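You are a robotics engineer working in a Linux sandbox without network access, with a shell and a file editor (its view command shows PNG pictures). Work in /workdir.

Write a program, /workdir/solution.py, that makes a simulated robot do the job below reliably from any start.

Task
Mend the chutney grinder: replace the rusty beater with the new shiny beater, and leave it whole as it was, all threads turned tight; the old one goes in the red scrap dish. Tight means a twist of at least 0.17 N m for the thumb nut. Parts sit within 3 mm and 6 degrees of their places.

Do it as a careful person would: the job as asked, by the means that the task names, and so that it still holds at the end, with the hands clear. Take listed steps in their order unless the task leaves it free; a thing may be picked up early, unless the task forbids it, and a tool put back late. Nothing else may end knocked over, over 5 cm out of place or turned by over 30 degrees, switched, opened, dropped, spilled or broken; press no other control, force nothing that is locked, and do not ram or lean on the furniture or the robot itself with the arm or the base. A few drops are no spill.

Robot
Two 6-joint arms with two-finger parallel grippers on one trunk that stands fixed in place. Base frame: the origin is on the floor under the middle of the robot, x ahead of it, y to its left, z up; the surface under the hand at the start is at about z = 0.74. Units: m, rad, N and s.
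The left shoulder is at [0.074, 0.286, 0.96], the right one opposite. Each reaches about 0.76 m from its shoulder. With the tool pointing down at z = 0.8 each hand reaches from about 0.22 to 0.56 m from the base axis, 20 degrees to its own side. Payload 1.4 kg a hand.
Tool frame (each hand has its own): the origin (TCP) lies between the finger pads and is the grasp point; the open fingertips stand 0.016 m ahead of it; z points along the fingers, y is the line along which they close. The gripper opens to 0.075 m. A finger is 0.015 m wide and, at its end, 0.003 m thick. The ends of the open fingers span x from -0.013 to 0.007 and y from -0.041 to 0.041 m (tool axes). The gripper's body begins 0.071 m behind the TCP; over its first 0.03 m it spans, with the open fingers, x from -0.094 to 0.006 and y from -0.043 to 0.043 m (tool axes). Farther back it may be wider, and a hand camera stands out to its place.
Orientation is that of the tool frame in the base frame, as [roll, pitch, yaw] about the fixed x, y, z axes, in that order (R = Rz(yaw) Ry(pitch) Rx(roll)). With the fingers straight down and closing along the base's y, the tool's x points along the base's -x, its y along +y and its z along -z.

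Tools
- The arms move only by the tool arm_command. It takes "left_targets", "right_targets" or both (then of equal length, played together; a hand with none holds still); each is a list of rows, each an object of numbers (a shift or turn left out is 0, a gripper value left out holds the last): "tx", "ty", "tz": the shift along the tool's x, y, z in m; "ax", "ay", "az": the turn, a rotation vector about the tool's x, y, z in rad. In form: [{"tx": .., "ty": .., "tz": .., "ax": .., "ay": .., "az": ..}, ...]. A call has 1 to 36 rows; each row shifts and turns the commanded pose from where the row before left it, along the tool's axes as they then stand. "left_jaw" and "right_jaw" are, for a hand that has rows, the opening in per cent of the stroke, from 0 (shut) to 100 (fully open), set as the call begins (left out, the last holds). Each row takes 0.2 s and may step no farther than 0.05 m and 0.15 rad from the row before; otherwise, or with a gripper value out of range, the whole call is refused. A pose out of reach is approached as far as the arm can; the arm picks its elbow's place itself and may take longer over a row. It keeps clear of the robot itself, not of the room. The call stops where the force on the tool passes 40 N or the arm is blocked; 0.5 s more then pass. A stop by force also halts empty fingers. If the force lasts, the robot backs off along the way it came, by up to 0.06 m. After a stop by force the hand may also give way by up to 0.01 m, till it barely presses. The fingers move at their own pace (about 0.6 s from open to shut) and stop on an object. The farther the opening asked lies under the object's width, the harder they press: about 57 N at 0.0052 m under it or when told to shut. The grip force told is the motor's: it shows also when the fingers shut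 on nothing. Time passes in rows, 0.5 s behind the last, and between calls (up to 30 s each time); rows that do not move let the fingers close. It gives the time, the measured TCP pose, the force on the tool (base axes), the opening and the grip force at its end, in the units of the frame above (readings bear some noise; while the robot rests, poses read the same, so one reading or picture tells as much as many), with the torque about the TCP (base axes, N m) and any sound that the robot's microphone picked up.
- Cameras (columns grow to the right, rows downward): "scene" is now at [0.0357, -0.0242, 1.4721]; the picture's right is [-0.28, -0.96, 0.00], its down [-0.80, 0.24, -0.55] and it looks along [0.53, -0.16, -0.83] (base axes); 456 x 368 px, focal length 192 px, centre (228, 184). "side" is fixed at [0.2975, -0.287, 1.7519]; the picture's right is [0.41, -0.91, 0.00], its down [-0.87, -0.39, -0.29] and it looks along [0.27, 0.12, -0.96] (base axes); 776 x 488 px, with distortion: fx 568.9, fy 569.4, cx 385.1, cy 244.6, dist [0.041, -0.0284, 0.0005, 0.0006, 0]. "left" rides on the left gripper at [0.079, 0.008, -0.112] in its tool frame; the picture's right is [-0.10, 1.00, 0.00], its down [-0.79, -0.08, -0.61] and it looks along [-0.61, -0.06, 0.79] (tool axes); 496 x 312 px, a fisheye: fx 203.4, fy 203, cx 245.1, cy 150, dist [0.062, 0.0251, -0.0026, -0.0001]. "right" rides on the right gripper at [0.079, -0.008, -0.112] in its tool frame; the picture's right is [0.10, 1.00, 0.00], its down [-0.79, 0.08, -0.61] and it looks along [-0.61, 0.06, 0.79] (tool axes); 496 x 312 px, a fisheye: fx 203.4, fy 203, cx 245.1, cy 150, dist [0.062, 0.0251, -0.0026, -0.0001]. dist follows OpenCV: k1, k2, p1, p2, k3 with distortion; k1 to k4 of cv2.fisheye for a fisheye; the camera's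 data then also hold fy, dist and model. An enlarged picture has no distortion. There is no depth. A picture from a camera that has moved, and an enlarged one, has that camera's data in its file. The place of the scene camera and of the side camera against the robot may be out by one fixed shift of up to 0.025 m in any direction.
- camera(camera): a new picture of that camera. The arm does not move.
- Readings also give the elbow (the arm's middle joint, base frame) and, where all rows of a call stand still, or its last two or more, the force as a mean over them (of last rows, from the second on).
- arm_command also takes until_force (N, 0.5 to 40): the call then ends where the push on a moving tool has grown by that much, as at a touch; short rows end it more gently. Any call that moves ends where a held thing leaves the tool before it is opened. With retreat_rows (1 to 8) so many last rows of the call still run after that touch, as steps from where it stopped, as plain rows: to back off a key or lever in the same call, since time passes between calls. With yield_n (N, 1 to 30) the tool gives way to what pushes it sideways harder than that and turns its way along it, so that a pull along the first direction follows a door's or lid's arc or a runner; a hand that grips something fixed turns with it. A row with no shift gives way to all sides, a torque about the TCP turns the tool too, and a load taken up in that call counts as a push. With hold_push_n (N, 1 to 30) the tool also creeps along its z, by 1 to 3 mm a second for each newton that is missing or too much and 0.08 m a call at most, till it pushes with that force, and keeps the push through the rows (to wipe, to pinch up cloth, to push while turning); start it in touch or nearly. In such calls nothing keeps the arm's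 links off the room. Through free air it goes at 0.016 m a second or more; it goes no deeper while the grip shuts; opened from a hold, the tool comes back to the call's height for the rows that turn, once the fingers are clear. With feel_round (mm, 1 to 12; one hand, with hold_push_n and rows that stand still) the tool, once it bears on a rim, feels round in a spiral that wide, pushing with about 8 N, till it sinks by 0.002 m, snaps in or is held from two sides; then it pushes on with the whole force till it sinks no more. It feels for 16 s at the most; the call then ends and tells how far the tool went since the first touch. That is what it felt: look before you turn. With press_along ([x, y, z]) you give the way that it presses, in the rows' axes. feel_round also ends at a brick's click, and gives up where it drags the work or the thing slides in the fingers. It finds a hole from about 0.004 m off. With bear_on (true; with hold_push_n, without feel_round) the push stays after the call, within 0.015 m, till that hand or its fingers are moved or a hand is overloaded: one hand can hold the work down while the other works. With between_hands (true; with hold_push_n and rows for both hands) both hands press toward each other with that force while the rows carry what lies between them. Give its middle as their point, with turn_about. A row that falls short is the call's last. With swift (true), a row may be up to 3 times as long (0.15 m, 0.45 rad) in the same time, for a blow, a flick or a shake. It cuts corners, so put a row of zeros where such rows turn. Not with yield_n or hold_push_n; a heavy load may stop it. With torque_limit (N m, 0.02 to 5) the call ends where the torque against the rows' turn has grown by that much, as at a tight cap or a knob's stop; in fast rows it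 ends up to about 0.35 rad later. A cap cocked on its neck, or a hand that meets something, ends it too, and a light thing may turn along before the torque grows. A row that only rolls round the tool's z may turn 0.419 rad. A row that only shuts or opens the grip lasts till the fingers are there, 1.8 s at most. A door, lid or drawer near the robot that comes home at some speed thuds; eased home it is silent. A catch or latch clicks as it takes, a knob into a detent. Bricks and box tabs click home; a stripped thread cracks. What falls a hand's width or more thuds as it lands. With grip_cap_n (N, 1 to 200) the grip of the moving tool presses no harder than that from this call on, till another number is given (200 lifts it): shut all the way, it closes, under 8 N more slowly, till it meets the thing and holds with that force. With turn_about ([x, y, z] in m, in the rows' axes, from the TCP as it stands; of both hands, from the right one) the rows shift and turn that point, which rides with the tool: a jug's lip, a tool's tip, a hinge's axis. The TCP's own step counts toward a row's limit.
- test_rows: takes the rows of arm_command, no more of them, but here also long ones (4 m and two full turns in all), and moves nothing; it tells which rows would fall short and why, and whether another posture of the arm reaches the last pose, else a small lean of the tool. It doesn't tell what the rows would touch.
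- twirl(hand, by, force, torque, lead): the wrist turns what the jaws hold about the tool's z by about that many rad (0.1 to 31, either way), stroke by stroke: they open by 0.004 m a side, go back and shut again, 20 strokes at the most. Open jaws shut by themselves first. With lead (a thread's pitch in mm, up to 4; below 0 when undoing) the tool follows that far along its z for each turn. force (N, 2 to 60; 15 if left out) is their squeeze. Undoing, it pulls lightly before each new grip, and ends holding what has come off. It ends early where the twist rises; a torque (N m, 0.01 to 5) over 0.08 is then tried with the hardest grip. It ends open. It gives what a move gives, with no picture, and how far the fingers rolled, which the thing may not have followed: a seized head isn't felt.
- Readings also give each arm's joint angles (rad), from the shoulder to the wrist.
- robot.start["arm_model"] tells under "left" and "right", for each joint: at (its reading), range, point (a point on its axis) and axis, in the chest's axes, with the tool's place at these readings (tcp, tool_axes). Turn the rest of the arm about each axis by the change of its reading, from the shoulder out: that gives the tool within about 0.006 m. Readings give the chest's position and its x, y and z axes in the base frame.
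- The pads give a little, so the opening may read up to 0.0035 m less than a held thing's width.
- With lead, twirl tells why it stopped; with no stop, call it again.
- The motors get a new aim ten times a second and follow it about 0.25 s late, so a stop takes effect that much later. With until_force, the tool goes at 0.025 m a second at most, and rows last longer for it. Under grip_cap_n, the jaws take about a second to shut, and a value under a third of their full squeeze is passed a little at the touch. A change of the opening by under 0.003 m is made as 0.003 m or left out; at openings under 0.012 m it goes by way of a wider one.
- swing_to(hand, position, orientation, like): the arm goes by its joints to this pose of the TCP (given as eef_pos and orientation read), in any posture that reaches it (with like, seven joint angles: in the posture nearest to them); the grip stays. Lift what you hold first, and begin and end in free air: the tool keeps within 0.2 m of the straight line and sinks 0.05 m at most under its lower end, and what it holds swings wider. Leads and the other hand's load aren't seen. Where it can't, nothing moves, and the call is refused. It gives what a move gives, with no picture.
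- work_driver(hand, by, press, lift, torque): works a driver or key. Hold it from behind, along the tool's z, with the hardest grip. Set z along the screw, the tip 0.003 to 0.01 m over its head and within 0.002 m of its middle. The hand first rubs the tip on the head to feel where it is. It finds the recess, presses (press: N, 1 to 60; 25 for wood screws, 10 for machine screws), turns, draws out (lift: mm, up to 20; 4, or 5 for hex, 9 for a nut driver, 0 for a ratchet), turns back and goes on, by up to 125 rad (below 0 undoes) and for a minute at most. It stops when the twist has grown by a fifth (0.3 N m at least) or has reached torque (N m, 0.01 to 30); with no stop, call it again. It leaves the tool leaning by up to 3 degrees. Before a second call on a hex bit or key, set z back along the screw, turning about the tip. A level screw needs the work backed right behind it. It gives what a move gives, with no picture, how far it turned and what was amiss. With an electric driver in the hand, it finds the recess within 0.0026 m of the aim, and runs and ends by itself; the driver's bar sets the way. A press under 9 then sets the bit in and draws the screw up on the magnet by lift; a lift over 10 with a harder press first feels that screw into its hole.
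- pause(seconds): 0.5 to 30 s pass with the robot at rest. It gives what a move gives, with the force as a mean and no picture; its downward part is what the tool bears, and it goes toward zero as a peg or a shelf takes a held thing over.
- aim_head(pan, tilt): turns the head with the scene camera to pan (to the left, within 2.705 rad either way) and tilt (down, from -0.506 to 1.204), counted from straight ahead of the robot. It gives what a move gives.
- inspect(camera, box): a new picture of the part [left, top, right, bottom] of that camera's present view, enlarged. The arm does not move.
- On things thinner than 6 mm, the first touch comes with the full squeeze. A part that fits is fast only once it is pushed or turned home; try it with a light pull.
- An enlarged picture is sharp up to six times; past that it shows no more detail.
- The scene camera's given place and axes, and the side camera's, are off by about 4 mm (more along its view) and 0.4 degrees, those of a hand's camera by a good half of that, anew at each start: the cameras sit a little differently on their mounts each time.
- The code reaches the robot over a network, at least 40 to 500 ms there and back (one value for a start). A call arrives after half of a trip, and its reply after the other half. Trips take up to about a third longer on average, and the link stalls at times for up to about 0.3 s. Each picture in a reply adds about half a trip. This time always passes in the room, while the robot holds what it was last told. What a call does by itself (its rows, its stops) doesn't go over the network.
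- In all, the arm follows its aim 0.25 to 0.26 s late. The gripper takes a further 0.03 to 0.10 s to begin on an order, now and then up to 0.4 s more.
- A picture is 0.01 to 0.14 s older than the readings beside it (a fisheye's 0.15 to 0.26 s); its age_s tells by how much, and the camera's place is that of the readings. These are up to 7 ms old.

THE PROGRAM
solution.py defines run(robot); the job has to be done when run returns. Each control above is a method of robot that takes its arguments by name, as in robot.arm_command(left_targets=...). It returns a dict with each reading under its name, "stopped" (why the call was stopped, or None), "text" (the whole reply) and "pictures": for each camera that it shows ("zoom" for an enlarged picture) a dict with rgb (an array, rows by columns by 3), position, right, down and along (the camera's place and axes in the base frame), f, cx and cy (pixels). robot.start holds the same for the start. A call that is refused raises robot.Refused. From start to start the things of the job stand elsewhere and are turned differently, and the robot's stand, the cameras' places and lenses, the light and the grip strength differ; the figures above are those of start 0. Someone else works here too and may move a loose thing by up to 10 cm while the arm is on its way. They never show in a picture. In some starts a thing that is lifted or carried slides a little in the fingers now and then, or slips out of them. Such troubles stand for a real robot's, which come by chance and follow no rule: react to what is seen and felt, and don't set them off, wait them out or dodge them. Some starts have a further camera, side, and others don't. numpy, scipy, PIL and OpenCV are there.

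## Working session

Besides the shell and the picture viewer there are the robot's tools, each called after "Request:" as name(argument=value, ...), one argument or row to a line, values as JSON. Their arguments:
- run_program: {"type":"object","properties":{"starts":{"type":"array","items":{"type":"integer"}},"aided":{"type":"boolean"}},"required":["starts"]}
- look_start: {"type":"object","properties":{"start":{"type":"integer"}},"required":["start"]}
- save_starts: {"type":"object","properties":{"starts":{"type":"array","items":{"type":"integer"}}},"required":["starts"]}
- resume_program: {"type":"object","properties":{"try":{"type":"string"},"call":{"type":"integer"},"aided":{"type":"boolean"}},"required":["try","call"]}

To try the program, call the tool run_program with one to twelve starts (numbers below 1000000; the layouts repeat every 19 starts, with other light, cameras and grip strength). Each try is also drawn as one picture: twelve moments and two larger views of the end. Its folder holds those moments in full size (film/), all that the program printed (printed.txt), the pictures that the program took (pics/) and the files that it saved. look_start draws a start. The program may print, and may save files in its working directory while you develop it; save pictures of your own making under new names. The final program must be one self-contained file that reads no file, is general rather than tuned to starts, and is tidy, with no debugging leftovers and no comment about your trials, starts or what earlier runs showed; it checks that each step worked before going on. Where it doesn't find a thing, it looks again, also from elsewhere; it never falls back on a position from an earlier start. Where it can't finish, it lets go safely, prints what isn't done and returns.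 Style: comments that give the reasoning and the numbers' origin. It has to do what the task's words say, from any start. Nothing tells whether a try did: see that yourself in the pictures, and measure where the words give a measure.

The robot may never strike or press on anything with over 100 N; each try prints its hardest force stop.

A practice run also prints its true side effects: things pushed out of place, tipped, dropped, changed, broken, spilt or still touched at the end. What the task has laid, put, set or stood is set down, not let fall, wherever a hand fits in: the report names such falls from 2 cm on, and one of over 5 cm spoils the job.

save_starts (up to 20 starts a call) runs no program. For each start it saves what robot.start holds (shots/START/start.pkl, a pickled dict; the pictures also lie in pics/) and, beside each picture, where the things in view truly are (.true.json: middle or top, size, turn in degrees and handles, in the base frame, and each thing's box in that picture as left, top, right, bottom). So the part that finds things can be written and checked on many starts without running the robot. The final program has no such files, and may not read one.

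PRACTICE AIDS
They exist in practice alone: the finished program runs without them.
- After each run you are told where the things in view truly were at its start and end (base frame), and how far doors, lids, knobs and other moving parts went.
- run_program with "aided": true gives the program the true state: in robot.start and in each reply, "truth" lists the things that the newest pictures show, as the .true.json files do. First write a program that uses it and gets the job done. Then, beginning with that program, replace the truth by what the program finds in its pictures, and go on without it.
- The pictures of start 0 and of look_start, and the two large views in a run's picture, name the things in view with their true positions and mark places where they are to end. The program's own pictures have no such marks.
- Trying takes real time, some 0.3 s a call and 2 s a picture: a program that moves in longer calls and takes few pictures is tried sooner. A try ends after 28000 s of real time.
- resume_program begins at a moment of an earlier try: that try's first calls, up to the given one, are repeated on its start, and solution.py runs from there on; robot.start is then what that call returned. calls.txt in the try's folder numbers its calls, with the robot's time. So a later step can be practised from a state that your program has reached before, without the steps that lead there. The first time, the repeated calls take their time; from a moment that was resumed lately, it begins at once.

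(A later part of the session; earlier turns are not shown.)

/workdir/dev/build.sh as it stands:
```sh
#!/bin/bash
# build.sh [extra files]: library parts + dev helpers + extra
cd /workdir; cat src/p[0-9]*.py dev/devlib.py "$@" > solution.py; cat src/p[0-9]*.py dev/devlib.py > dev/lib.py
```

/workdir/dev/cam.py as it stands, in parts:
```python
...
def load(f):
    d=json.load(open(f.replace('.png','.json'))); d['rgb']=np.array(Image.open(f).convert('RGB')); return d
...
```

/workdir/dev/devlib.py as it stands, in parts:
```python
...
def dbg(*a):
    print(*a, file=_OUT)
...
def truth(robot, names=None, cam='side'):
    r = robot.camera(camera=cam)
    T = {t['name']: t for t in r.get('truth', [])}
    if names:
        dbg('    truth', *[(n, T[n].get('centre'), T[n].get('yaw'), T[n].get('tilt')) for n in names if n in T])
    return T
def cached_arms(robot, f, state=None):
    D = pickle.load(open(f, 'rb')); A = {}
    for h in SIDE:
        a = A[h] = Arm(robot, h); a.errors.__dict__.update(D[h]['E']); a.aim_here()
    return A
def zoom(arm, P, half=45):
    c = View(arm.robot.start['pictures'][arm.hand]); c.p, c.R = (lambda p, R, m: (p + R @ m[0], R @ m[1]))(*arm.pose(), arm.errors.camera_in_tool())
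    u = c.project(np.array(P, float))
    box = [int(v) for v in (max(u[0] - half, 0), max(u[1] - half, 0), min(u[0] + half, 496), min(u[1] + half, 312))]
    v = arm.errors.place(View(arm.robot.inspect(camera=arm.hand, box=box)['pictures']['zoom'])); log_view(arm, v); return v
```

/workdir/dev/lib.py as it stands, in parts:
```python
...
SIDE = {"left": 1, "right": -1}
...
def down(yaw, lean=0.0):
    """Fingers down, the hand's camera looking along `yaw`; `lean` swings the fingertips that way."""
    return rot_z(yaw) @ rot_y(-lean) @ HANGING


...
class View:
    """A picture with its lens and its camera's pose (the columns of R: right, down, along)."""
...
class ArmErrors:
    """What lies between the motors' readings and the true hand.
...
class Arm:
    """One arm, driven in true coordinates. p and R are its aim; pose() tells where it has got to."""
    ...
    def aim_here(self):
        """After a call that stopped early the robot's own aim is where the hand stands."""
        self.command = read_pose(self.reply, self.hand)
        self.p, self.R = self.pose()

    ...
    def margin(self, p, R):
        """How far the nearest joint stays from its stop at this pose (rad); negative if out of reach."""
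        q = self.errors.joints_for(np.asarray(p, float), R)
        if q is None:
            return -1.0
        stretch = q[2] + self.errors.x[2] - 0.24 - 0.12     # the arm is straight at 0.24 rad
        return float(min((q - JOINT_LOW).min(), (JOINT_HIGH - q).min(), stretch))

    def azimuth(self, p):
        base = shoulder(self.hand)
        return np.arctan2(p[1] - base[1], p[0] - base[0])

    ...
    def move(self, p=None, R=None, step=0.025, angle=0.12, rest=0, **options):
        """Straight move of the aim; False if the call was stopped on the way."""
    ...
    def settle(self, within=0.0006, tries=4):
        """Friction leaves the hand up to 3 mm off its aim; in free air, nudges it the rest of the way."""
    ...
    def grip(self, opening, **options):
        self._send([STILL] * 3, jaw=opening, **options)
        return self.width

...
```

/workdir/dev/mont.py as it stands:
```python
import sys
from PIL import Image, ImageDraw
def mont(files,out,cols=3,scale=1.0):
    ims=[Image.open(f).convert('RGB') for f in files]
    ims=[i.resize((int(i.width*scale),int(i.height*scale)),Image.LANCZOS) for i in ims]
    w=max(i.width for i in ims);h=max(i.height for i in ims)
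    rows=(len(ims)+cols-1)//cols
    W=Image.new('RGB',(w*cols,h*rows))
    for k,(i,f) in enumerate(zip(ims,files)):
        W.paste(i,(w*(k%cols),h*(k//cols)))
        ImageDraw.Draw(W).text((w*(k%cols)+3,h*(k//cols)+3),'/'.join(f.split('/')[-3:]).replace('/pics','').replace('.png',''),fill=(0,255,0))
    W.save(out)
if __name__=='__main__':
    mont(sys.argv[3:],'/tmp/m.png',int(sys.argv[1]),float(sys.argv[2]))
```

View /workdir/start0/pics/000_side.png

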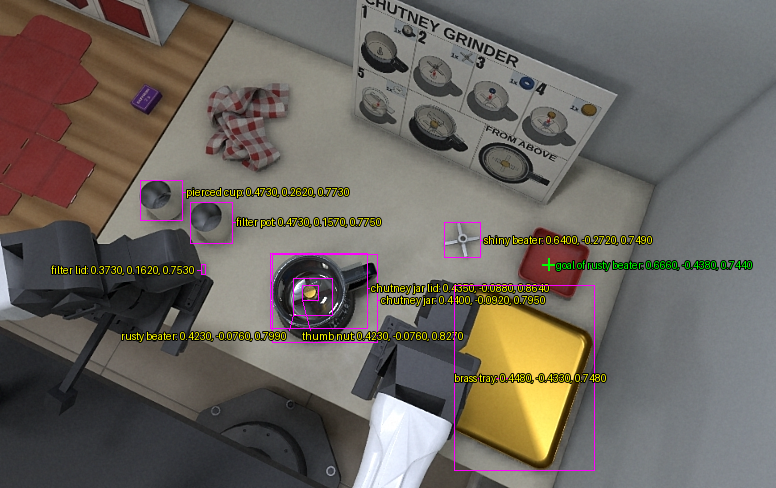

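```bash
cd /workdir && cat runs/009_start4/out.txt | cut -c1-260; cat tab.py; python3 tab.py | cut -c1-220; cat runs/009_start4/calls.txt | cut -c1-120 | tail -8
```

```text
  . l t1.9 n5  [0.2684 0.3112 0.9988] e [-1.6  1.2 -1.2] [ 0.1  0.3 -0.1] F [3.  0.1 0.8] T [0.03 0.04 0.  ] w 0.0749 g 0.0 
  . r t3.8 n6  [ 0.2695 -0.3098  1.0019] e [-0.5  0.2  1.9] [-0.1  0.1 -0.5] F [3.2 0.  1.9] T [ 0.01 -0.03 -0.07] w 0.0749 g 0.1 
  . r t7.1 n13 {'jaw': 66.67} [ 0.4397 -0.086   0.8832] e [-0.6 -2.4  1.4] [-0.4  0.3 -0.3] F [0.  0.4 2.5] T [-0.04  0.1  -0.04] w 0.0502 g 0.1 
  view 1 
  . r t8.4 n2  [ 0.4447 -0.0686  0.8431] e [-1.5 -1.3  1.2] [-0.2 -0.   0.3] F [-1.3 -2.1  2.9] T [-0.02 -0.02  0.07] w 0.0502 g 0.0 
  view 2 
  . r t10.1 n4  [ 0.456  -0.0355  0.8214] e [-2.1 -0.9 -0.6] [-0.3  0.1  0.3] F [-2.9 -1.8  2. ] T [0.05 0.02 0.01] w 0.0502 g 0.1 
  . r t11.2 n2  [ 0.4582 -0.0348  0.8218] e [ 0.1 -0.2 -0.2] [-0.   0.1  0.1] F [-1.8 -1.8  2.2] T [-0.04 -0.01  0.01] w 0.0502 g 0.0 
  view 3 
  . r t12.9 n3 {'jaw': 0.0} [ 0.4583 -0.0344  0.8217] e [ 0.2  0.3 -0.3] [ 0.2  0.6 -0.6] F [-1.2 -0.6  1.2] T [-0.02  0.22 -0.06] w 0.0211 g 52.2 
  view 4 
    truth ('chutney jar', [0.486, 0.042, 0.796], -111.0, 0) ('chutney jar lid', [0.488, 0.048, 0.864], -111.0, 0)
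  . l t16.7 n13 {'jaw': 53.33} [0.4741 0.0837 0.9245] e [ 0.1 -0.3 -0.5] [-0.2 -0.3 -0.2] F [ 3.4 -1.7  1.5] T [ 0.02  0.03 -0.01] w 0.0399 g 0.1 
0.30805460306375076 0.2443031736737915
  . l t17.7 n2  [0.4959 0.0637 0.9046] e [ 1.9 -0.3 -0.4] [-0.3 -0.7 -0.2] F [-6.6  3.4 -1.3] T [-0.01 -0.05 -0.02] w 0.0399 g 0.0 
  view 5 
  . l t19.2 n3  [0.4935 0.0641 0.8803] e [-0.5  0.1 -1.7] [ 0.   0.2 -0.2] F [ 6.3 -2.6  1.1] T [0.   0.04 0.01] w 0.0399 g 0.0 
  . l t20.3 n2  [0.4954 0.0629 0.8833] e [ 1.4 -1.1  1.3] [-0.2 -0.3 -0.2] F [-2.3  2.  -0.9] T [-0.04 -0.01 -0.01] w 0.0399 g 0.0 
  . l t21.4 n2  [0.4942 0.064  0.8828] e [ 0.2 -0.   0.8] [ 0.   0.1 -0. ] F [-3.1  2.  -0.5] T [-0.03 -0.01 -0.05] w 0.0399 g 0.0 
  . l t22.5 n2  [0.493  0.0646 0.8815] e [-1.   0.6 -0.5] [0.1 0.3 0.1] F [-2.4  1.1 -2.5] T [ 0.01  0.   -0.01] w 0.0399 g 0.1 
  . l t23.5 n2  [0.4939 0.0641 0.881 ] e [-0.1  0.1 -1. ] [0.  0.  0.3] F [-4.1  1.9 -1.5] T [-0.02  0.    0.03] w 0.0399 g 0.0 
  . l t25.0 n3 {'jaw': 0.0} [0.4957 0.064  0.8835] e [1.7 0.  1.5] [-0.2 -0.3  0.3] F [-0.   0.   1.1] T [ 0.09  0.18 -0.08] w 0.0132 g 52.0 
    truth ('chutney jar', [0.486, 0.042, 0.796], -110.0, 0) ('chutney jar lid', [0.488, 0.048, 0.864], -110.0, 0)
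  . l t26.4 n1  [0.495  0.0639 0.8842] e [ 1.  -0.1 -1.8] [-0.  -0.1  0.2] F [-6.9  2.5 -5.2] T [-0.15 -0.12 -0.02] w 0.0132 g 51.6 
  . r t26.4 n0  [ 0.4586 -0.0346  0.8218] e [ 0.5  0.1 -0.2] [ 0.3  0.6 -0.6] F [-1.3 -0.9  1.7] T [ 0.06  0.08 -0.03] w 0.0211 g 52.6 
    truth ('chutney jar', [0.486, 0.043, 0.796], -110.0, 0) ('chutney jar lid', [0.488, 0.048, 0.864], -110.0, 0)
  . l t27.4 n1  [0.4954 0.065  0.887 ] e [ 1.4  1.  -3. ] [ 0.3 -0.1  0.3] F [ 0.3 -1.4 -6.4] T [-0.1  -0.16  0.  ] w 0.0132 g 52.0 
  . r t27.4 n0  [ 0.4594 -0.0339  0.823 ] e [1.3 0.8 1. ] [ 0.6  0.2 -0.5] F [-1.  -0.8  1.1] T [ 0.09  0.08 -0.04] w 0.0211 g 52.2 
    truth ('chutney jar', [0.486, 0.044, 0.797], -110.0, 0) ('chutney jar lid', [0.488, 0.049, 0.866], -110.0, 0)
  . l t28.5 n1  [0.4967 0.0665 0.8896] e [ 2.7  2.5 -4.4] [ 0.8 -0.2  0.2] F [-7.4  3.7 -9.1] T [-0.11 -0.3   0.1 ] w 0.0129 g 51.9 
  . r t28.5 n0  [ 0.4606 -0.0328  0.8244] e [2.5 1.9 2.4] [ 0.9 -0.  -0.4] F [-0.5  0.1  2.4] T [ 0.24  0.14 -0.16] w 0.0211 g 52.3 
    truth ('chutney jar', [0.488, 0.045, 0.8], -110.0, 1) ('chutney jar lid', [0.489, 0.05, 0.869], -110.0, 1)
  . l t29.6 n1  [0.4965 0.0662 0.8955] e [ 2.5  2.2 -2.5] [ 0.8 -0.3  0.2] F [ 2.9 -0.5 -1.4] T [ 0.04 -0.09  0.01] w 0.0129 g 52.3 ['heard: pop']
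  . r t29.6 n0  [ 0.459  -0.0345  0.8217] e [ 0.9  0.2 -0.3] [ 0.4  0.7 -0.7] F [ 0.4 -0.1  1.2] T [ 0.27  0.07 -0.12] w 0.0211 g 51.9 ['heard: pop']
    truth ('chutney jar', [0.486, 0.043, 0.796], -111.0, 0) ('chutney jar lid', [0.489, 0.05, 0.874], -110.0, 1)
  . l t30.8 n1  [0.4964 0.0664 0.8998] e [ 2.4  2.4 -2.2] [ 0.8 -0.3  0.2] F [-1.1  0.9 -1.8] T [ 0.05 -0.08 -0.01] w 0.0129 g 52.4 
  . r t30.8 n0  [ 0.459  -0.0345  0.8216] e [ 0.9  0.2 -0.4] [ 0.4  0.7 -0.7] F [-0.4 -0.9  1.4] T [ 0.31  0.09 -0.11] w 0.0211 g 52.0 
    truth ('chutney jar', [0.486, 0.043, 0.796], -111.0, 0) ('chutney jar lid', [0.488, 0.05, 0.879], -110.0, 1)
  . l t31.8 n1  [0.4966 0.0668 0.9043] e [ 2.6  2.8 -1.7] [ 0.7 -0.4  0.3] F [ 5.1 -1.6  0.2] T [ 0.01 -0.05  0.05] w 0.0129 g 51.9 
  . r t31.8 n0  [ 0.459  -0.0345  0.8216] e [ 0.9  0.2 -0.4] [ 0.4  0.7 -0.7] F [-0.4 -0.9  1.3] T [ 0.19  0.14 -0.05] w 0.0211 g 52.0 
    truth ('chutney jar', [0.486, 0.043, 0.795], -111.0, 0) ('chutney jar lid', [0.488, 0.05, 0.883], -110.0, 1)
  . l t33.0 n1  [0.4962 0.0663 0.909 ] e [ 2.2  2.3 -1. ] [ 0.7 -0.4  0.2] F [-5.8  2.4 -2.3] T [ 0.02 -0.04 -0.02] w 0.0129 g 51.9 
  . r t33.0 n0  [ 0.459  -0.0345  0.8216] e [ 0.9  0.2 -0.4] [ 0.4  0.7 -0.7] F [-0.5 -0.7  1.1] T [0.02 0.21 0.  ] w 0.0211 g 52.3 
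    truth ('chutney jar', [0.486, 0.043, 0.795], -111.0, 0) ('chutney jar lid', [0.488, 0.05, 0.889], -110.0, 1)
  . l t34.0 n1  [0.4964 0.0662 0.9145] e [2.4 2.2 0.5] [ 0.6 -0.6  0.2] F [-7.5  3.  -1.5] T [ 0.01 -0.05  0.02] w 0.0129 g 51.7 
  . r t34.0 n0  [ 0.459  -0.0345  0.8216] e [ 0.9  0.2 -0.4] [ 0.4  0.7 -0.7] F [-0.4 -0.4  0.9] T [-0.03  0.22 -0.05] w 0.0211 g 51.4 
    truth ('chutney jar', [0.486, 0.043, 0.795], -111.0, 0) ('chutney jar lid', [0.489, 0.05, 0.894], -110.0, 1)
import json,glob,pickle
others=set()
for s in range(19):
    T={}
    for f in glob.glob(f'shots/{s}/pics/*.true.json'):
        for t in json.load(open(f))['things']: T[t['name']]=t
    d=pickle.load(open(f'shots/{s}/start.pkl','rb'))
    g=lambda n: (T[n].get('centre',T[n].get('top')),T[n].get('yaw')) if n in T else None
    print(s,'side' in d['pictures'],'L',d['left_eef_pos'][:2],'R',d['right_eef_pos'][:2],'nut',g('thumb nut'),'new',g('shiny beater'),'dish',g('scrap dish'),'tray',g('brass tray')[0][:2], 'rusty', g('rusty beater')[1], 'pot', g('filter pot') and g('filter pot')[0][:2])
    for n in T:
        if n not in others: others.add(n); print('      ',T[n])
0 True L [0.2674, 0.0571] R [0.3116, -0.2855] nut ([0.423, -0.076, 0.827], -46.0) new ([0.64, -0.272, 0.749], -55.0) dish ([0.666, -0.438, 0.744], 180.0) tray [0.448, -0.433] rusty -46.0 pot [0.473, 0.157]
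       {'name': 'chutney jar', 'centre': [0.44, -0.092, 0.795], 'size': [0.186, 0.14, 0.111], 'yaw': -46.0, 'tilt': 0, 'foot_top_z': [0.74, 0.851], 'handles': [[0.497, -0.152, 0.817]], 'box': [155, 97, 228, 180]}
       {'name': 'shiny beater', 'centre': [0.64, -0.272, 0.749], 'size': [0.068, 0.068, 0.018], 'yaw': -55.0, 'tilt': 0, 'foot_top_z': [0.74, 0.758]}
       {'name': 'sealing collar', 'centre': [0.423, -0.076, 0.813], 'size': [0.02, 0.019, 0.01], 'yaw': -46.0, 'tilt': 0, 'foot_top_z': [0.808, 0.818]}
       {'name': 'thumb nut', 'centre': [0.423, -0.076, 0.827], 'size': [0.024, 0.024, 0.018], 'yaw': -46.0, 'tilt': 0, 'foot_top_z': [0.818, 0.836]}
       {'name': 'chutney jar lid', 'centre': [0.435, -0.088, 0.864], 'size': [0.158, 0.124, 0.04], 'yaw': -46.0, 'tilt': 0, 'foot_top_z': [0.844, 0.884], 'handles': [[0.423, -0.076, 0.873]], 'box': [152, 133, 217, 179]}
       {'name': 'rusty beater', 'centre': [0.423, -0.076, 0.799], 'size': [0.068, 0.068, 0.018], 'yaw': -46.0, 'tilt': 0, 'foot_top_z': [0.79, 0.808]}
       {'name': 'scrap dish', 'top': [0.666, -0.438, 0.744], 'size': [0.093, 0.093], 'yaw': 180.0}
       {'name': 'filter lid', 'centre': [0.373, 0.162, 0.753], 'size': [0.062, 0.062, 0.026], 'yaw': -90.0, 'tilt': 0, 'foot_top_z': [0.74, 0.766], 'box': [290, 87, 320, 115]}
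       {'name': 'brass tray', 'centre': [0.448, -0.433, 0.748], 'size': [0.235, 0.25, 0.016], 'yaw': -90.0, 'tilt': 0, 'foot_top_z': [0.74, 0.756], 'box': [32, 97, 129, 178]}
       {'name': 'filter pot', 'centre': [0.473, 0.157, 0.775], 'size': [0.056, 0.056, 0.07], 'yaw': -90.0, 'tilt': 0, 'foot_top_z': [0.74, 0.81], 'box': [287, 130, 300, 168]}
       {'name': 'pressing disc', 'centre': [0.378, 0.262, 0.769], 'size': [0.041, 0.041, 0.059], 'yaw': -90.0, 'tilt': 0, 'foot_top_z': [0.74, 0.799], 'box': [339, 94, 363, 120]}
       {'name': 'pierced cup', 'centre': [0.473, 0.262, 0.773], 'size': [0.056, 0.056, 0.066], 'yaw': -90.0, 'tilt': 0, 'foot_top_z': [0.74, 0.806], 'box': [329, 130, 361, 166]}
1 True L [0.2689, 0.0535] R [0.3248, -0.2241] nut ([0.379, -0.097, 0.827], -127.0) new ([0.643, -0.143, 0.749], 112.0) dish ([0.798, -0.351, 0.744], -158.0) tray [0.448, -0.383] rusty -127.0 pot [0.473, 0.207]
2 True L [0.3074, 0.1304] R [0.2594, -0.0888] nut ([0.488, 0.091, 0.827], -97.0) new ([0.628, 0.016, 0.749], -153.0) dish ([0.772, -0.342, 0.744], -100.0) tray [0.498, -0.333] rusty -97.0 pot [0.523, 0.257]
3 True L [0.2556, 0.4647] R [0.3099, -0.127] nut ([0.495, 0.094, 0.827], -72.0) new ([0.59, -0.095, 0.749], -92.0) dish ([0.733, -0.332, 0.744], 17.0) tray [0.448, -0.333] rusty -72.0 pot [0.473, 0.257]
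       {'name': 'red gift box right front ear', 'centre': [0.354, 0.655, 0.741], 'handles': [[0.358, 0.636, 0.741]], 'moves': 'turns', 'axis': [-1.0, 0.0, 0.0], 'pivot': [0.352, 0.68, 0.741], 'now': -0.0, 'shut_open': [9
       {'name': 'red gift box right inner wall', 'centre': [0.443, 0.568, 0.741], 'handles': [[0.443, 0.543, 0.741]], 'moves': 'turns', 'axis': [-1.0, 0.0, 0.0], 'pivot': [0.443, 0.602, 0.741], 'now': 0.0, 'shut_open': [
       {'name': 'red gift box right wall top', 'centre': [0.443, 0.605, 0.741], 'moves': 'turns', 'axis': [-1.0, 0.0, 0.0], 'pivot': [0.443, 0.609, 0.741], 'now': 0.0, 'shut_open': [90.0, 0.0], 'box': [308, 106, 313, 129
       {'name': 'red gift box right outer wall', 'centre': [0.443, 0.642, 0.741], 'moves': 'turns', 'axis': [-1.0, 0.0, 0.0], 'pivot': [0.443, 0.677, 0.741], 'now': -0.0, 'shut_open': [90.0, 0.0], 'box': [310, 102, 342, 
       {'name': 'red gift box front wall', 'centre': [0.353, 0.765, 0.741], 'moves': 'turns', 'axis': [0.0, 1.0, 0.0], 'pivot': [0.387, 0.765, 0.741], 'now': 0.0, 'shut_open': [90.0, 0.0], 'box': [339, 65, 411, 109]}
4 True L [0.2616, 0.456] R [0.2956, -0.1547] nut ([0.494, 0.064, 0.827], -110.0) new ([0.602, -0.151, 0.749], 86.0) dish ([0.714, -0.282, 0.744], 40.0) tray [0.398, -0.333] rusty -110.0 pot [0.423, 0.257]
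       {'name': 'red gift box right back ear', 'centre': [0.482, 0.655, 0.741], 'handles': [[0.478, 0.636, 0.741]], 'moves': 'turns', 'axis': [-1.0, 0.0, 0.0], 'pivot': [0.484, 0.68, 0.741], 'now': 0.0, 'shut_open': [90.
5 True L [0.2577, 0.0948] R [0.32, -0.2287] nut ([0.388, 0.003, 0.827], -72.0) new ([0.578, -0.137, 0.749], -78.0) dish ([0.612, -0.295, 0.744], -92.0) tray [0.398, -0.333] rusty -72.0 pot [0.423, 0.257]
       {'name': 'red scrap dish', 'centre': [0.612, -0.295, 0.751], 'size': [0.105, 0.105, 0.022], 'yaw': -92.0, 'tilt': 0, 'foot_top_z': [0.74, 0.762], 'box': [118, 188, 135, 202]}
6 True L [0.2837, 0.4238] R [0.2834, -0.1758] nut ([0.402, -0.025, 0.827], -72.0) new ([0.629, -0.151, 0.749], -149.0) dish ([0.712, -0.321, 0.744], 12.0) tray [0.448, -0.333] rusty -72.0 pot [0.473, 0.257]
7 True L [0.2672, 0.4501] R [0.3081, -0.1322] nut ([0.433, 0.072, 0.827], -81.0) new ([0.624, -0.203, 0.749], 135.0) dish ([0.683, -0.388, 0.744], -86.0) tray [0.398, -0.333] rusty -81.0 pot [0.423, 0.257]
8 True L [0.2591, 0.0848] R [0.312, -0.2419] nut ([0.374, -0.015, 0.827], -83.0) new ([0.583, -0.154, 0.749], -32.0) dish ([0.643, -0.34, 0.744], 139.0) tray [0.398, -0.333] rusty -83.0 pot [0.423, 0.257]
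9 True L [0.284, 0.4267] R [0.2813, -0.1804] nut ([0.39, -0.018, 0.827], -22.0) new ([0.643, -0.168, 0.749], 109.0) dish ([0.746, -0.33, 0.744], -19.0) tray [0.448, -0.333] rusty -22.0 pot [0.473, 0.257]
10 True L [0.3069, 0.1317] R [0.2887, -0.1678] nut ([0.425, 0.086, 0.827], -123.0) new ([0.646, -0.256, 0.749], -96.0) dish ([0.684, -0.372, 0.744], -79.0) tray [0.398, -0.333] rusty -123.0 pot [0.423, 0.257]
       {'name': 'napkin', 'centre': [0.632, 0.313, 0.758], 'corners': [[0.758, 0.276, 0.741], [0.664, 0.408, 0.741], [0.551, 0.354, 0.741], [0.603, 0.215, 0.75]], 'top_z': 0.807, 'own_corners': [[0.551, 0.354, 0.741], [0
11 True L [0.3028, 0.1371] R [0.2982, -0.1521] nut ([0.492, 0.076, 0.827], -54.0) new ([0.732, -0.286, 0.749], 52.0) dish ([0.6, -0.393, 0.744], -96.0) tray [0.398, -0.333] rusty -54.0 pot [0.423, 0.257]
       {'name': 'leaflet', 'centre': [0.714, 0.01, 0.889], 'size': [0.42, 0.105, 0.298], 'yaw': -89.0, 'tilt': 0, 'foot_top_z': [0.74, 1.038], 'box': [119, 179, 294, 297]}
12 True L [0.3011, 0.1447] R [0.312, -0.1233] nut ([0.498, 0.106, 0.827], -113.0) new ([0.535, -0.14, 0.749], 9.0) dish ([0.713, -0.311, 0.744], -156.0) tray [0.398, -0.333] rusty -113.0 pot [0.423, 0.257]
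13 True L [0.2792, 0.0324] R [0.2891, -0.1672] nut ([0.442, -0.035, 0.827], -107.0) new ([0.61, -0.157, 0.749], 132.0) dish ([0.648, -0.331, 0.744], -73.0) tray [0.398, -0.333] rusty -107.0 pot [0.423, 0.257]
14 True L [0.263, 0.0733] R [0.3205, -0.2308] nut ([0.438, -0.016, 0.827], -71.0) new ([0.609, -0.167, 0.749], 109.0) dish ([0.716, -0.322, 0.744], -118.0) tray [0.398, -0.333] rusty -71.0 pot [0.423, 0.257]
15 True L [0.2621, 0.0804] R [0.2848, -0.1739] nut ([0.416, -0.005, 0.827], -116.0) new ([0.635, -0.156, 0.749], -130.0) dish ([0.634, -0.379, 0.744], -114.0) tray [0.398, -0.333] rusty -116.0 pot [0.423, 0.257]
16 True L [0.2903, 0.4148] R [0.2808, -0.181] nut ([0.448, -0.036, 0.827], -32.0) new ([0.591, -0.266, 0.749], 2.0) dish ([0.681, -0.388, 0.744], -97.0) tray [0.398, -0.333] rusty -32.0 pot [0.423, 0.257]
17 True L [0.2595, 0.0887] R [0.324, -0.2254] nut ([0.415, -0.02, 0.827], -78.0) new ([0.575, -0.145, 0.749], 70.0) dish ([0.608, -0.334, 0.744], -71.0) tray [0.398, -0.333] rusty -78.0 pot [0.423, 0.257]
18 True L [0.254, 0.4688] R [0.2619, -0.0818] nut ([0.513, 0.117, 0.827], -79.0) new ([0.757, -0.155, 0.749], -160.0) dish ([0.791, -0.342, 0.744], 41.0) tray [0.498, -0.333] rusty -79.0 pot [0.523, 0.257]
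33 30.9 s camera
34 31.8 s arm_command
35 32.0 s camera
36 33.0 s arm_command
37 33.1 s camera
38 34.0 s arm_command
39 34.2 s camera
40 34.4 s inspect
```

```bash
cd /workdir && cat > dev/e5.py <<'EOF'
def run(robot):
    A=cached_arms(robot,'/workdir/runs/008_start4/cal.pkl');L,R=A['left'],A['right']
    J=np.array([0.494,0.064,0]);y=np.radians(-110);N=('chutney jar','thumb nut')
    S=np.array([0.345,0.04,0])
    L.move(J+[-0.02,0.01,0.935]);L.move(S+[0,0,0.935]);L.move(S+[0,0,0.80]);L.move(S+[0,0,0.777],step=0.005);L.grip(0.04);L.move(S+[0,0,0.93])
    az=L.azimuth(J)
    for r in (-1.9,-1.5,-1,0,1,1.5,1.9): dbg(r,L.margin(J+[0,0,0.83],down(az+r)),L.margin(J+[0,0,0.88],down(az+r)))
    y0=az+1.1
    L.move(J+[-0.03,0.02,0.90],down(y0,0.1));zoom(L,J+[0,0,0.82],60)
    L.move(J+[0,0,0.865],down(y0));L.settle();zoom(L,J+[0,0,0.83],40)
    L.move(J+[0,0,0.836],step=0.008);L.settle();zoom(L,J+[0,0,0.83],40)
    L.grip(0);zoom(L,J+[0,0,0.83],40);T=truth(robot,N);dbg(T.get('thumb nut'))
    for k in range(14):
        L.move(R=down(y0+0.05*(k+1)),angle=0.03);R.reply=L.reply;dbg('   RT',R.torque);T=truth(robot,N,cam='left')
    dbg(T.get('thumb nut'));zoom(L,J+[0,0,0.83],40)
EOF
cat dev/devlib.py | head -0; sed -i 's/def cached_arms(robot, f, state=None):/def cached_arms(robot, f):/' dev/devlib.py; dev/build.sh dev/e5.py
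```

```text
(no output)
```

Request:
resume_program(
  try="009_start4",
  call=38,
  aided=true,
)

```text
start 4: the program crashed; ended at 34 s after 0 calls; force stops 0; side effects: chutney jar is still touched; chutney lid is still touched; picture: runs/010_start4/film.png
truly, at the start (base frame, m): chutney jar middle [0.486, 0.043, 0.795], turned -110.0 degrees; shiny beater middle [0.602, -0.151, 0.749], turned 86.0 degrees; thumb nut middle [0.494, 0.064, 0.827], turned -110.0 degrees; chutney jar lid middle [0.488, 0.048, 0.864], turned -110.0 degrees; rusty beater middle [0.494, 0.064, 0.799], turned -110.0 degrees; scrap dish top [0.714, -0.282, 0.744], turned 40.0 degrees; pressing disc middle [0.328, 0.362, 0.769], turned -90.0 degrees; pierced cup middle [0.423, 0.362, 0.773], turned -90.0 degrees; red gift box right inner wall middle [0.393, 0.568, 0.741], turned to 0.0 degrees (shut 90.0, open 0.0); filter lid middle [0.323, 0.262, 0.753], turned -90.0 degrees; red gift box right wall top middle [0.393, 0.605, 0.741], turned to 0.0 degrees (shut 90.0, open 0.0); red gift box right front ear middle [0.304, 0.655, 0.741], turned to -0.0 degrees (shut 90.0, open 0.0); brass tray middle [0.398, -0.333, 0.748], turned -90.0 degrees; filter pot middle [0.423, 0.257, 0.775], turned -90.0 degrees; red gift box right outer wall middle [0.393, 0.642, 0.741], turned to -0.0 degrees (shut 90.0, open 0.0); red gift box right back ear middle [0.482, 0.655, 0.741], turned to 0.0 degrees (shut 90.0, open 0.0)
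truly, at the end (base frame, m): chutney jar middle [0.486, 0.043, 0.795], turned -111.0 degrees; shiny beater middle [0.602, -0.151, 0.749], turned 86.0 degrees; thumb nut middle [0.494, 0.064, 0.827], turned -111.0 degrees; chutney jar lid middle [0.489, 0.05, 0.894], turned -110.0 degrees; rusty beater middle [0.494, 0.064, 0.799], turned -111.0 degrees; scrap dish top [0.714, -0.282, 0.744], turned 40.0 degrees; filter pot middle [0.423, 0.257, 0.775], turned -90.0 degrees; leaflet middle [0.776, 0.035, 0.889], turned -91.0 degrees; filter lid middle [0.323, 0.262, 0.753], turned -90.0 degrees; brass tray middle [0.398, -0.333, 0.748], turned -90.0 degrees; napkin middle [0.632, 0.313, 0.758], its own corners [[0.551, 0.354, 0.741], [0.606, 0.26, 0.741], [0.758, 0.276, 0.741], [0.608, 0.364, 0.747]], 20% lying open; pierced cup middle [0.423, 0.362, 0.773], turned -90.0 degrees; red scrap dish middle [0.714, -0.282, 0.751], turned 40.0 degrees; pressing disc middle [0.328, 0.362, 0.769], turned -90.0 degrees
truly, parts that move: red gift box right inner wall turns from 90 (shut) to 0 (open) degrees: 0 at the start, 0 to 0 on the way, 0 at the end; red gift box right wall top turns from 90 (shut) to 0 (open) degrees: 0 at the start, 0 to 0 on the way, 0 at the end; red gift box right front ear turns from 90 (shut) to 0 (open) degrees: -0 at the start, -0 to -0 on the way, -0 at the end; red gift box right outer wall turns from 90 (shut) to 0 (open) degrees: -0 at the start, -0 to -0 on the way, -0 at the end; red gift box right back ear turns from 90 (shut) to 0 (open) degrees: 0 at the start, 0 to 0 on the way, 0 at the end
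Traceback (most recent call last):
  File "solution.py", line 570, in run
    A=cached_arms(robot,'/workdir/runs/008_start4/cal.pkl');L,R=A['left'],A['right']
  File "solution.py", line 562, in cached_arms
    a = A[h] = Arm(robot, h); a.errors.__dict__.update(D[h]['E']); a.aim_here()
               ~~~^^^^^^^^^^
  File "solution.py", line 398, in __init__
    self.errors = ArmErrors(hand, read_pose(robot.start, hand), View(robot.start["pictures"][hand]))
                                                                     ~~~~~~~~~~~~~~~~~~~~~~~^^^^^^
KeyError: 'left'
```

```bash
cd /workdir && python3 - <<'EOF'
s=open('dev/devlib.py').read()
s=s.replace("""a = A[h] = Arm(robot, h); a.errors.__dict__.update(D[h]['E']); a.aim_here()""","""a = A[h] = Arm.__new__(Arm); a.robot, a.hand, a.side, a.reply = robot, h, SIDE[h], robot.start
        a.errors = ArmErrors.__new__(ArmErrors); a.errors.__dict__.update(D[h]['E']); a.aim_here()""")
s=s.replace("""c = View(arm.robot.start['pictures'][arm.hand]);""","""c = View(pickle.load(open('/workdir/shots/0/start.pkl', 'rb'))['pictures'][arm.hand]);""")
open('dev/devlib.py','w').write(s)
EOF
dev/build.sh dev/e5.py
```

```text
(no output)
```

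Request:
resume_program(
  try="009_start4",
  call=38,
  aided=true,
)

```text
start 4: the program ran to its end; ended at 75 s after 49 calls; force stops 0; side effects: chutney jar is still touched; chutney nut is still touched; picture: runs/011_start4/film.png
truly, at the start (base frame, m): chutney jar middle [0.486, 0.043, 0.795], turned -110.0 degrees; shiny beater middle [0.602, -0.151, 0.749], turned 86.0 degrees; thumb nut middle [0.494, 0.064, 0.827], turned -110.0 degrees; chutney jar lid middle [0.488, 0.048, 0.864], turned -110.0 degrees; rusty beater middle [0.494, 0.064, 0.799], turned -110.0 degrees; scrap dish top [0.714, -0.282, 0.744], turned 40.0 degrees; pressing disc middle [0.328, 0.362, 0.769], turned -90.0 degrees; pierced cup middle [0.423, 0.362, 0.773], turned -90.0 degrees; red gift box right inner wall middle [0.393, 0.568, 0.741], turned to 0.0 degrees (shut 90.0, open 0.0); filter lid middle [0.323, 0.262, 0.753], turned -90.0 degrees; red gift box right wall top middle [0.393, 0.605, 0.741], turned to 0.0 degrees (shut 90.0, open 0.0); red gift box right front ear middle [0.304, 0.655, 0.741], turned to -0.0 degrees (shut 90.0, open 0.0); brass tray middle [0.398, -0.333, 0.748], turned -90.0 degrees; filter pot middle [0.423, 0.257, 0.775], turned -90.0 degrees; red gift box right outer wall middle [0.393, 0.642, 0.741], turned to -0.0 degrees (shut 90.0, open 0.0); red gift box right back ear middle [0.482, 0.655, 0.741], turned to 0.0 degrees (shut 90.0, open 0.0)
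truly, at the end (base frame, m): chutney jar middle [0.485, 0.044, 0.796], turned -110.0 degrees; shiny beater middle [0.602, -0.151, 0.749], turned 86.0 degrees; sealing collar middle [0.492, 0.066, 0.813], turned -110.0 degrees; thumb nut middle [0.492, 0.066, 0.827], turned -69.0 degrees; chutney jar lid middle [0.337, 0.023, 0.76], turned -110.0 degrees; rusty beater middle [0.492, 0.066, 0.799], turned -110.0 degrees; scrap dish top [0.714, -0.282, 0.744], turned 40.0 degrees; filter pot middle [0.423, 0.257, 0.775], turned -90.0 degrees; filter lid middle [0.323, 0.262, 0.753], turned -90.0 degrees; leaflet middle [0.776, 0.035, 0.889], turned -91.0 degrees; napkin middle [0.632, 0.313, 0.758], its own corners [[0.551, 0.354, 0.741], [0.606, 0.26, 0.741], [0.758, 0.276, 0.741], [0.608, 0.364, 0.747]], 20% lying open; pierced cup middle [0.423, 0.362, 0.773], turned -90.0 degrees; brass tray middle [0.398, -0.333, 0.748], turned -90.0 degrees; pressing disc middle [0.328, 0.362, 0.769], turned -90.0 degrees; red scrap dish middle [0.714, -0.282, 0.751], turned 40.0 degrees
truly, parts that move: red gift box right inner wall turns from 90 (shut) to 0 (open) degrees: 0 at the start, 0 to 0 on the way, 0 at the end; red gift box right wall top turns from 90 (shut) to 0 (open) degrees: 0 at the start, 0 to 0 on the way, 0 at the end; red gift box right front ear turns from 90 (shut) to 0 (open) degrees: -0 at the start, -0 to -0 on the way, -0 at the end; red gift box right outer wall turns from 90 (shut) to 0 (open) degrees: -0 at the start, -0 to -0 on the way, -0 at the end; red gift box right back ear turns from 90 (shut) to 0 (open) degrees: 0 at the start, 0 to 0 on the way, 0 at the end
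```

```bash
cd /workdir && d=$(ls -d runs/* | tail -1); echo $d; cut -c1-240 $d/out.txt; ls $d/pics
```

```text
runs/011_start4
  . l t35.1 n2  [0.4721 0.0758 0.9319] e [-1.9  1.8 -3.1] [0.3 0.8 0. ] F [ 6.8 -2.2  0.6] T [0.05 0.04 0.01] w 0.0129 g 52.0 
  . l t37.0 n6  [0.3435 0.0412 0.9345] e [-1.5  1.2 -0.5] [-0.2  0.7  0.1] F [ 4.4 -2.6  0.8] T [ 0.04  0.05 -0.03] w 0.0129 g 51.9 
  . l t38.8 n6  [0.3414 0.0382 0.8012] e [-3.6 -1.8  1.2] [-0.4  0.4  0.1] F [-0.3  0.4  2.1] T [ 0.04  0.05 -0.01] w 0.0129 g 52.1 
  . l t40.5 n5  [0.3418 0.038  0.7807] e [-3.2 -2.   3.7] [-0.4  0.5  0.2] F [ 1.8 -0.4  6.1] T [ 0.12  0.3  -0.05] w 0.0129 g 52.2 
  . l t42.0 n3 {'jaw': 53.33} [0.3413 0.0383 0.779 ] e [-3.7 -1.7  2. ] [-0.4  0.7  0.2] F [-1.1  0.9  2.5] T [0.   0.05 0.03] w 0.0399 g 0.1 
  . l t44.0 n7  [0.343  0.0391 0.9282] e [-2.  -0.9 -1.8] [-0.4  0.6  0.2] F [-1.1 -0.4 -1. ] T [ 0.   -0.05 -0.03] w 0.0399 g 0.0 
-1.9 0.30400431016986995 0.30400431016986995
-1.5 0.4498588440205147 0.2709580841925936
-1 0.3438245176289554 0.12903455787689144
0 0.07569395117023847 -1.0
1 0.3418017878794848 0.12569712865325644
1.5 0.44810892462275786 0.2689022066548714
1.9 0.19274453644985612 0.19274453644985612
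  . l t45.9 n6  [0.4624 0.0816 0.8979] e [-1.6 -2.4 -2.1] [-0.8 -0.1  0.3] F [-5.7  1.7 -1.1] T [-0.04  0.    0.04] w 0.0399 g 0.1 
  view 1 
  . l t47.4 n3  [0.4928 0.0624 0.8629] e [-1.2 -1.6 -2.1] [-0.2  0.2  0.3] F [-7.1  3.9 -0.5] T [ 0.01 -0.08 -0.01] w 0.0399 g 0.1 
  . l t48.5 n2  [0.4926 0.0634 0.8636] e [-1.4 -0.6 -1.4] [-0.1  0.2  0.1] F [ 7.3 -3.5  0. ] T [ 0.02 -0.03  0.04] w 0.0399 g 0.0 
  . l t49.5 n2  [0.4952 0.0635 0.8676] e [ 1.2 -0.5  2.6] [-0.4 -0.4  0.1] F [-6.7  2.6 -1.3] T [0.04 0.   0.03] w 0.0399 g 0.0 
  . l t50.7 n2  [0.4938 0.0646 0.8653] e [-0.2  0.6  0.3] [-0.2  0.1 -0.1] F [-8.5  2.8 -1.3] T [-0.05 -0.02  0.01] w 0.0399 g 0.0 
  . l t51.8 n2  [0.4942 0.0643 0.8656] e [0.2 0.3 0.6] [-0.2  0.1 -0.1] F [-6.9  2.5 -0.8] T [-0.06 -0.04  0.03] w 0.0399 g 0.1 
  view 2 
  . l t53.5 n4  [0.4914 0.0633 0.835 ] e [-2.6 -0.7 -1. ] [ 0.1  0.7 -0.2] F [ 7.8 -2.1 -0.3] T [-0.01  0.   -0.02] w 0.0399 g 0.0 
  . l t54.6 n2  [0.4942 0.064  0.8365] e [ 0.2 -0.   0.5] [-0.  -0.1 -0.2] F [-2.3  1.  -1.8] T [-0.03  0.    0.01] w 0.0399 g 0.1 
  view 3 
  . l t56.2 n3 {'jaw': 0.0} [0.4963 0.0622 0.8357] e [ 2.3 -1.8 -0.3] [-0.8 -0.6 -0. ] F [ 5.8 -3.   0.1] T [ 0.    0.1  -0.03] w 0.0231 g 52.1 
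  view 4 
    truth ('chutney jar', [0.485, 0.044, 0.796], -110.0, 0) ('thumb nut', [0.493, 0.065, 0.827], -110.0, 0)
{'name': 'thumb nut', 'centre': [0.493, 0.065, 0.827], 'size': [0.024, 0.024, 0.018], 'yaw': -110.0, 'tilt': 0, 'foot_top_z': [0.818, 0.836]}
  . l t57.8 n2  [0.4963 0.0626 0.8357] e [ 2.3 -1.4 -0.3] [-0.7 -0.7 -0.7] F [ 8.5 -4.2  0.7] T [ 0.05  0.13 -0.07] w 0.0228 g 51.8 
   RT [-0.01  0.22 -0.03]
    truth ('chutney jar', [0.485, 0.044, 0.796], -110.0, 0) ('thumb nut', [0.493, 0.066, 0.827], -108.0, 0)
  . l t59.1 n2  [0.4962 0.0627 0.8356] e [ 2.2 -1.3 -0.4] [-0.3 -0.4 -0.9] F [ 4.4 -2.4  0.3] T [-0.09 -0.09 -0.07] w 0.0228 g 51.9 
   RT [0.13 0.24 0.  ]
    truth ('chutney jar', [0.485, 0.044, 0.796], -110.0, 0) ('thumb nut', [0.493, 0.066, 0.827], -105.0, 0)
  . l t60.4 n2  [0.4955 0.0634 0.8354] e [ 1.5 -0.6 -0.6] [-0.1 -0.4 -0.6] F [-10.    1.8   0.4] T [-0.06 -0.21 -0.03] w 0.0228 g 52.1 
   RT [0.03 0.22 0.04]
    truth ('chutney jar', [0.485, 0.044, 0.796], -110.0, 0) ('thumb nut', [0.492, 0.066, 0.827], -102.0, 0)
  . l t61.7 n2  [0.4956 0.0637 0.8355] e [ 1.6 -0.3 -0.5] [-0.2 -0.3 -0.8] F [-7.7  0.4 -0.2] T [ 0.04 -0.25 -0.08] w 0.0228 g 52.4 
   RT [-0.03  0.25  0.08]
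    truth ('chutney jar', [0.485, 0.044, 0.796], -110.0, 0) ('thumb nut', [0.492, 0.066, 0.827], -99.0, 0)
  . l t63.0 n2  [0.495  0.0638 0.8356] e [ 1.  -0.2 -0.4] [-0.2 -0.2 -0.7] F [-7.8  1.7  0.7] T [ 0.03 -0.19 -0.06] w 0.0228 g 52.5 
   RT [0.01 0.23 0.  ]
    truth ('chutney jar', [0.485, 0.044, 0.796], -110.0, 0) ('thumb nut', [0.492, 0.066, 0.827], -96.0, 0)
  . l t64.3 n2  [0.4953 0.0639 0.8359] e [ 1.3 -0.1 -0.1] [-0.3 -0.3 -0.3] F [ 7.1 -4.9 -0.1] T [ 0.36  0.15 -0.07] w 0.0228 g 52.1 
   RT [-0.25  0.23  0.03]
    truth ('chutney jar', [0.485, 0.044, 0.796], -110.0, 0) ('thumb nut', [0.492, 0.066, 0.827], -93.0, 0)
  . l t65.6 n2  [0.4951 0.0637 0.8358] e [ 1.1 -0.3 -0.2] [-0.1 -0.2 -0.2] F [ 8.2 -4.7  0.1] T [ 0.16  0.16 -0.02] w 0.0228 g 51.9 
   RT [-0.02  0.22 -0.08]
    truth ('chutney jar', [0.485, 0.044, 0.796], -110.0, 0) ('thumb nut', [0.493, 0.066, 0.827], -90.0, 0)
  . l t66.9 n2  [0.4949 0.0638 0.8356] e [ 0.9 -0.2 -0.4] [-0.1 -0.  -0.5] F [ 3.  -4.  -0.7] T [ 0.08 -0.05 -0.07] w 0.0228 g 52.0 
   RT [-0.03  0.33  0.03]
    truth ('chutney jar', [0.485, 0.044, 0.796], -110.0, 0) ('thumb nut', [0.493, 0.066, 0.827], -87.0, 0)
  . l t68.2 n2  [0.4947 0.0642 0.8359] e [ 0.7  0.2 -0.1] [-0.2 -0.1 -0.6] F [ 6.5 -4.3  0.5] T [ 0.23  0.1  -0.05] w 0.0228 g 52.3 
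   RT [-0.11  0.27 -0.02]
    truth ('chutney jar', [0.485, 0.044, 0.796], -110.0, 0) ('thumb nut', [0.493, 0.066, 0.827], -84.0, 0)
  . l t69.5 n2  [0.4947 0.0641 0.8356] e [ 0.7  0.1 -0.4] [-0.   0.1 -0.8] F [ 5.2 -2.4 -0.4] T [-0.02 -0.15 -0.03] w 0.0228 g 51.8 
   RT [-0.07  0.24 -0.06]
    truth ('chutney jar', [0.485, 0.044, 0.796], -110.0, 0) ('thumb nut', [0.493, 0.066, 0.827], -81.0, 0)
  . l t70.8 n2  [0.4943 0.0643 0.8358] e [ 0.3  0.3 -0.2] [ 0.1  0.1 -0.8] F [ 5.9 -3.5 -0.1] T [ 0.02  0.02 -0.05] w 0.0228 g 51.6 
   RT [-0.03  0.27 -0.04]
    truth ('chutney jar', [0.485, 0.044, 0.796], -110.0, 0) ('thumb nut', [0.493, 0.066, 0.827], -78.0, 0)
  . l t72.1 n2  [0.4943 0.0647 0.8361] e [0.3 0.7 0.1] [ 0.1  0.2 -1. ] F [ 0.8 -2.3 -2.7] T [-0.06 -0.15 -0.06] w 0.0228 g 52.6 
   RT [ 0.07  0.23 -0.07]
    truth ('chutney jar', [0.485, 0.044, 0.796], -110.0, 0) ('thumb nut', [0.492, 0.066, 0.827], -76.0, 0)
  . l t73.4 n2  [0.494  0.0646 0.8362] e [-0.   0.6  0.2] [-0.   0.1 -0.7] F [ 7.7 -3.3 -0.2] T [ 0.08  0.26 -0.05] w 0.0228 g 52.4 
   RT [ 0.04  0.03 -0.11]
    truth ('chutney jar', [0.485, 0.044, 0.796], -110.0, 0) ('thumb nut', [0.493, 0.066, 0.827], -72.0, 0)
  . l t74.7 n2  [0.4938 0.0649 0.8362] e [-0.2  0.9  0.2] [ 0.   0.1 -0.6] F [ 8.1 -4.4 -1.1] T [ 0.13  0.17 -0.07] w 0.0228 g 51.7 
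   RT [-0.11  0.16 -0.01]
    truth ('chutney jar', [0.485, 0.044, 0.796], -110.0, 0) ('thumb nut', [0.492, 0.066, 0.827], -69.0, 0)
{'name': 'thumb nut', 'centre': [0.492, 0.066, 0.827], 'size': [0.024, 0.024, 0.018], 'yaw': -69.0, 'tilt': 0, 'foot_top_z': [0.818, 0.836]}
  view 5 
055_zoom.json
055_zoom.png
062_zoom.json
062_zoom.png
066_zoom.json
066_zoom.png
068_zoom.json
068_zoom.png
069_side.json
069_side.png
071_left.json
071_left.png
073_left.json
073_left.png
076_left.json
076_left.png
078_left.json
078_left.png
080_left.json
080_left.png
082_left.json
082_left.png
085_left.json
085_left.png
087_left.json
087_left.png
089_left.json
089_left.png
091_left.json
091_left.png
094_left.json
094_left.png
096_left.json
096_left.png
098_left.json
098_left.png
100_left.json
100_left.png
101_zoom.json
101_zoom.png
```

```bash
cd /workdir && python3 dev/mont.py 3 0.8 runs/011_start4/pics/0{55,62,66,68}_zoom.png runs/011_start4/pics/101_zoom.png runs/011_start4/pics/100_left.png
```

```text
(no output)
```

View /tmp/m.png

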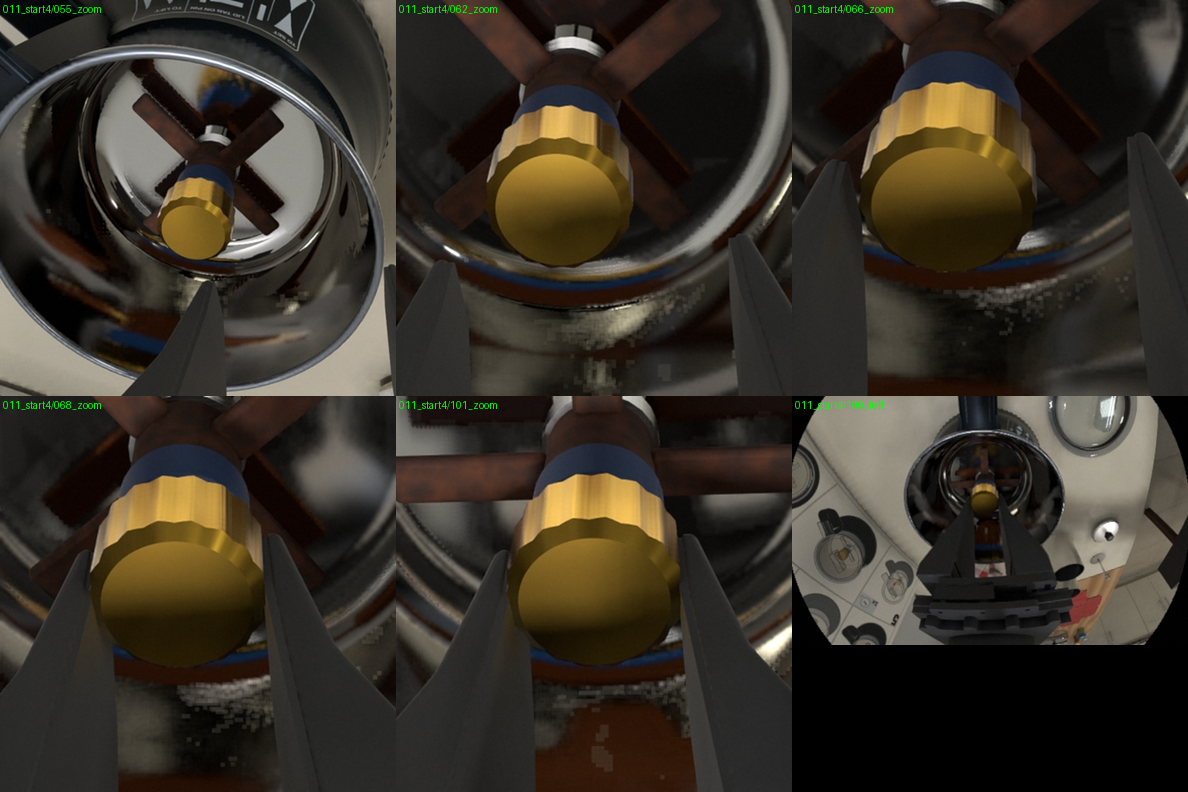

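```bash
cd /workdir && python3 -c "
from PIL import Image
im=Image.open('runs/011_start4/pics/055_zoom.png').crop((200,0,450,110)).rotate(180).resize((1000,440),Image.LANCZOS);im.save('/tmp/m.png')"
```

```text
(no output)
```

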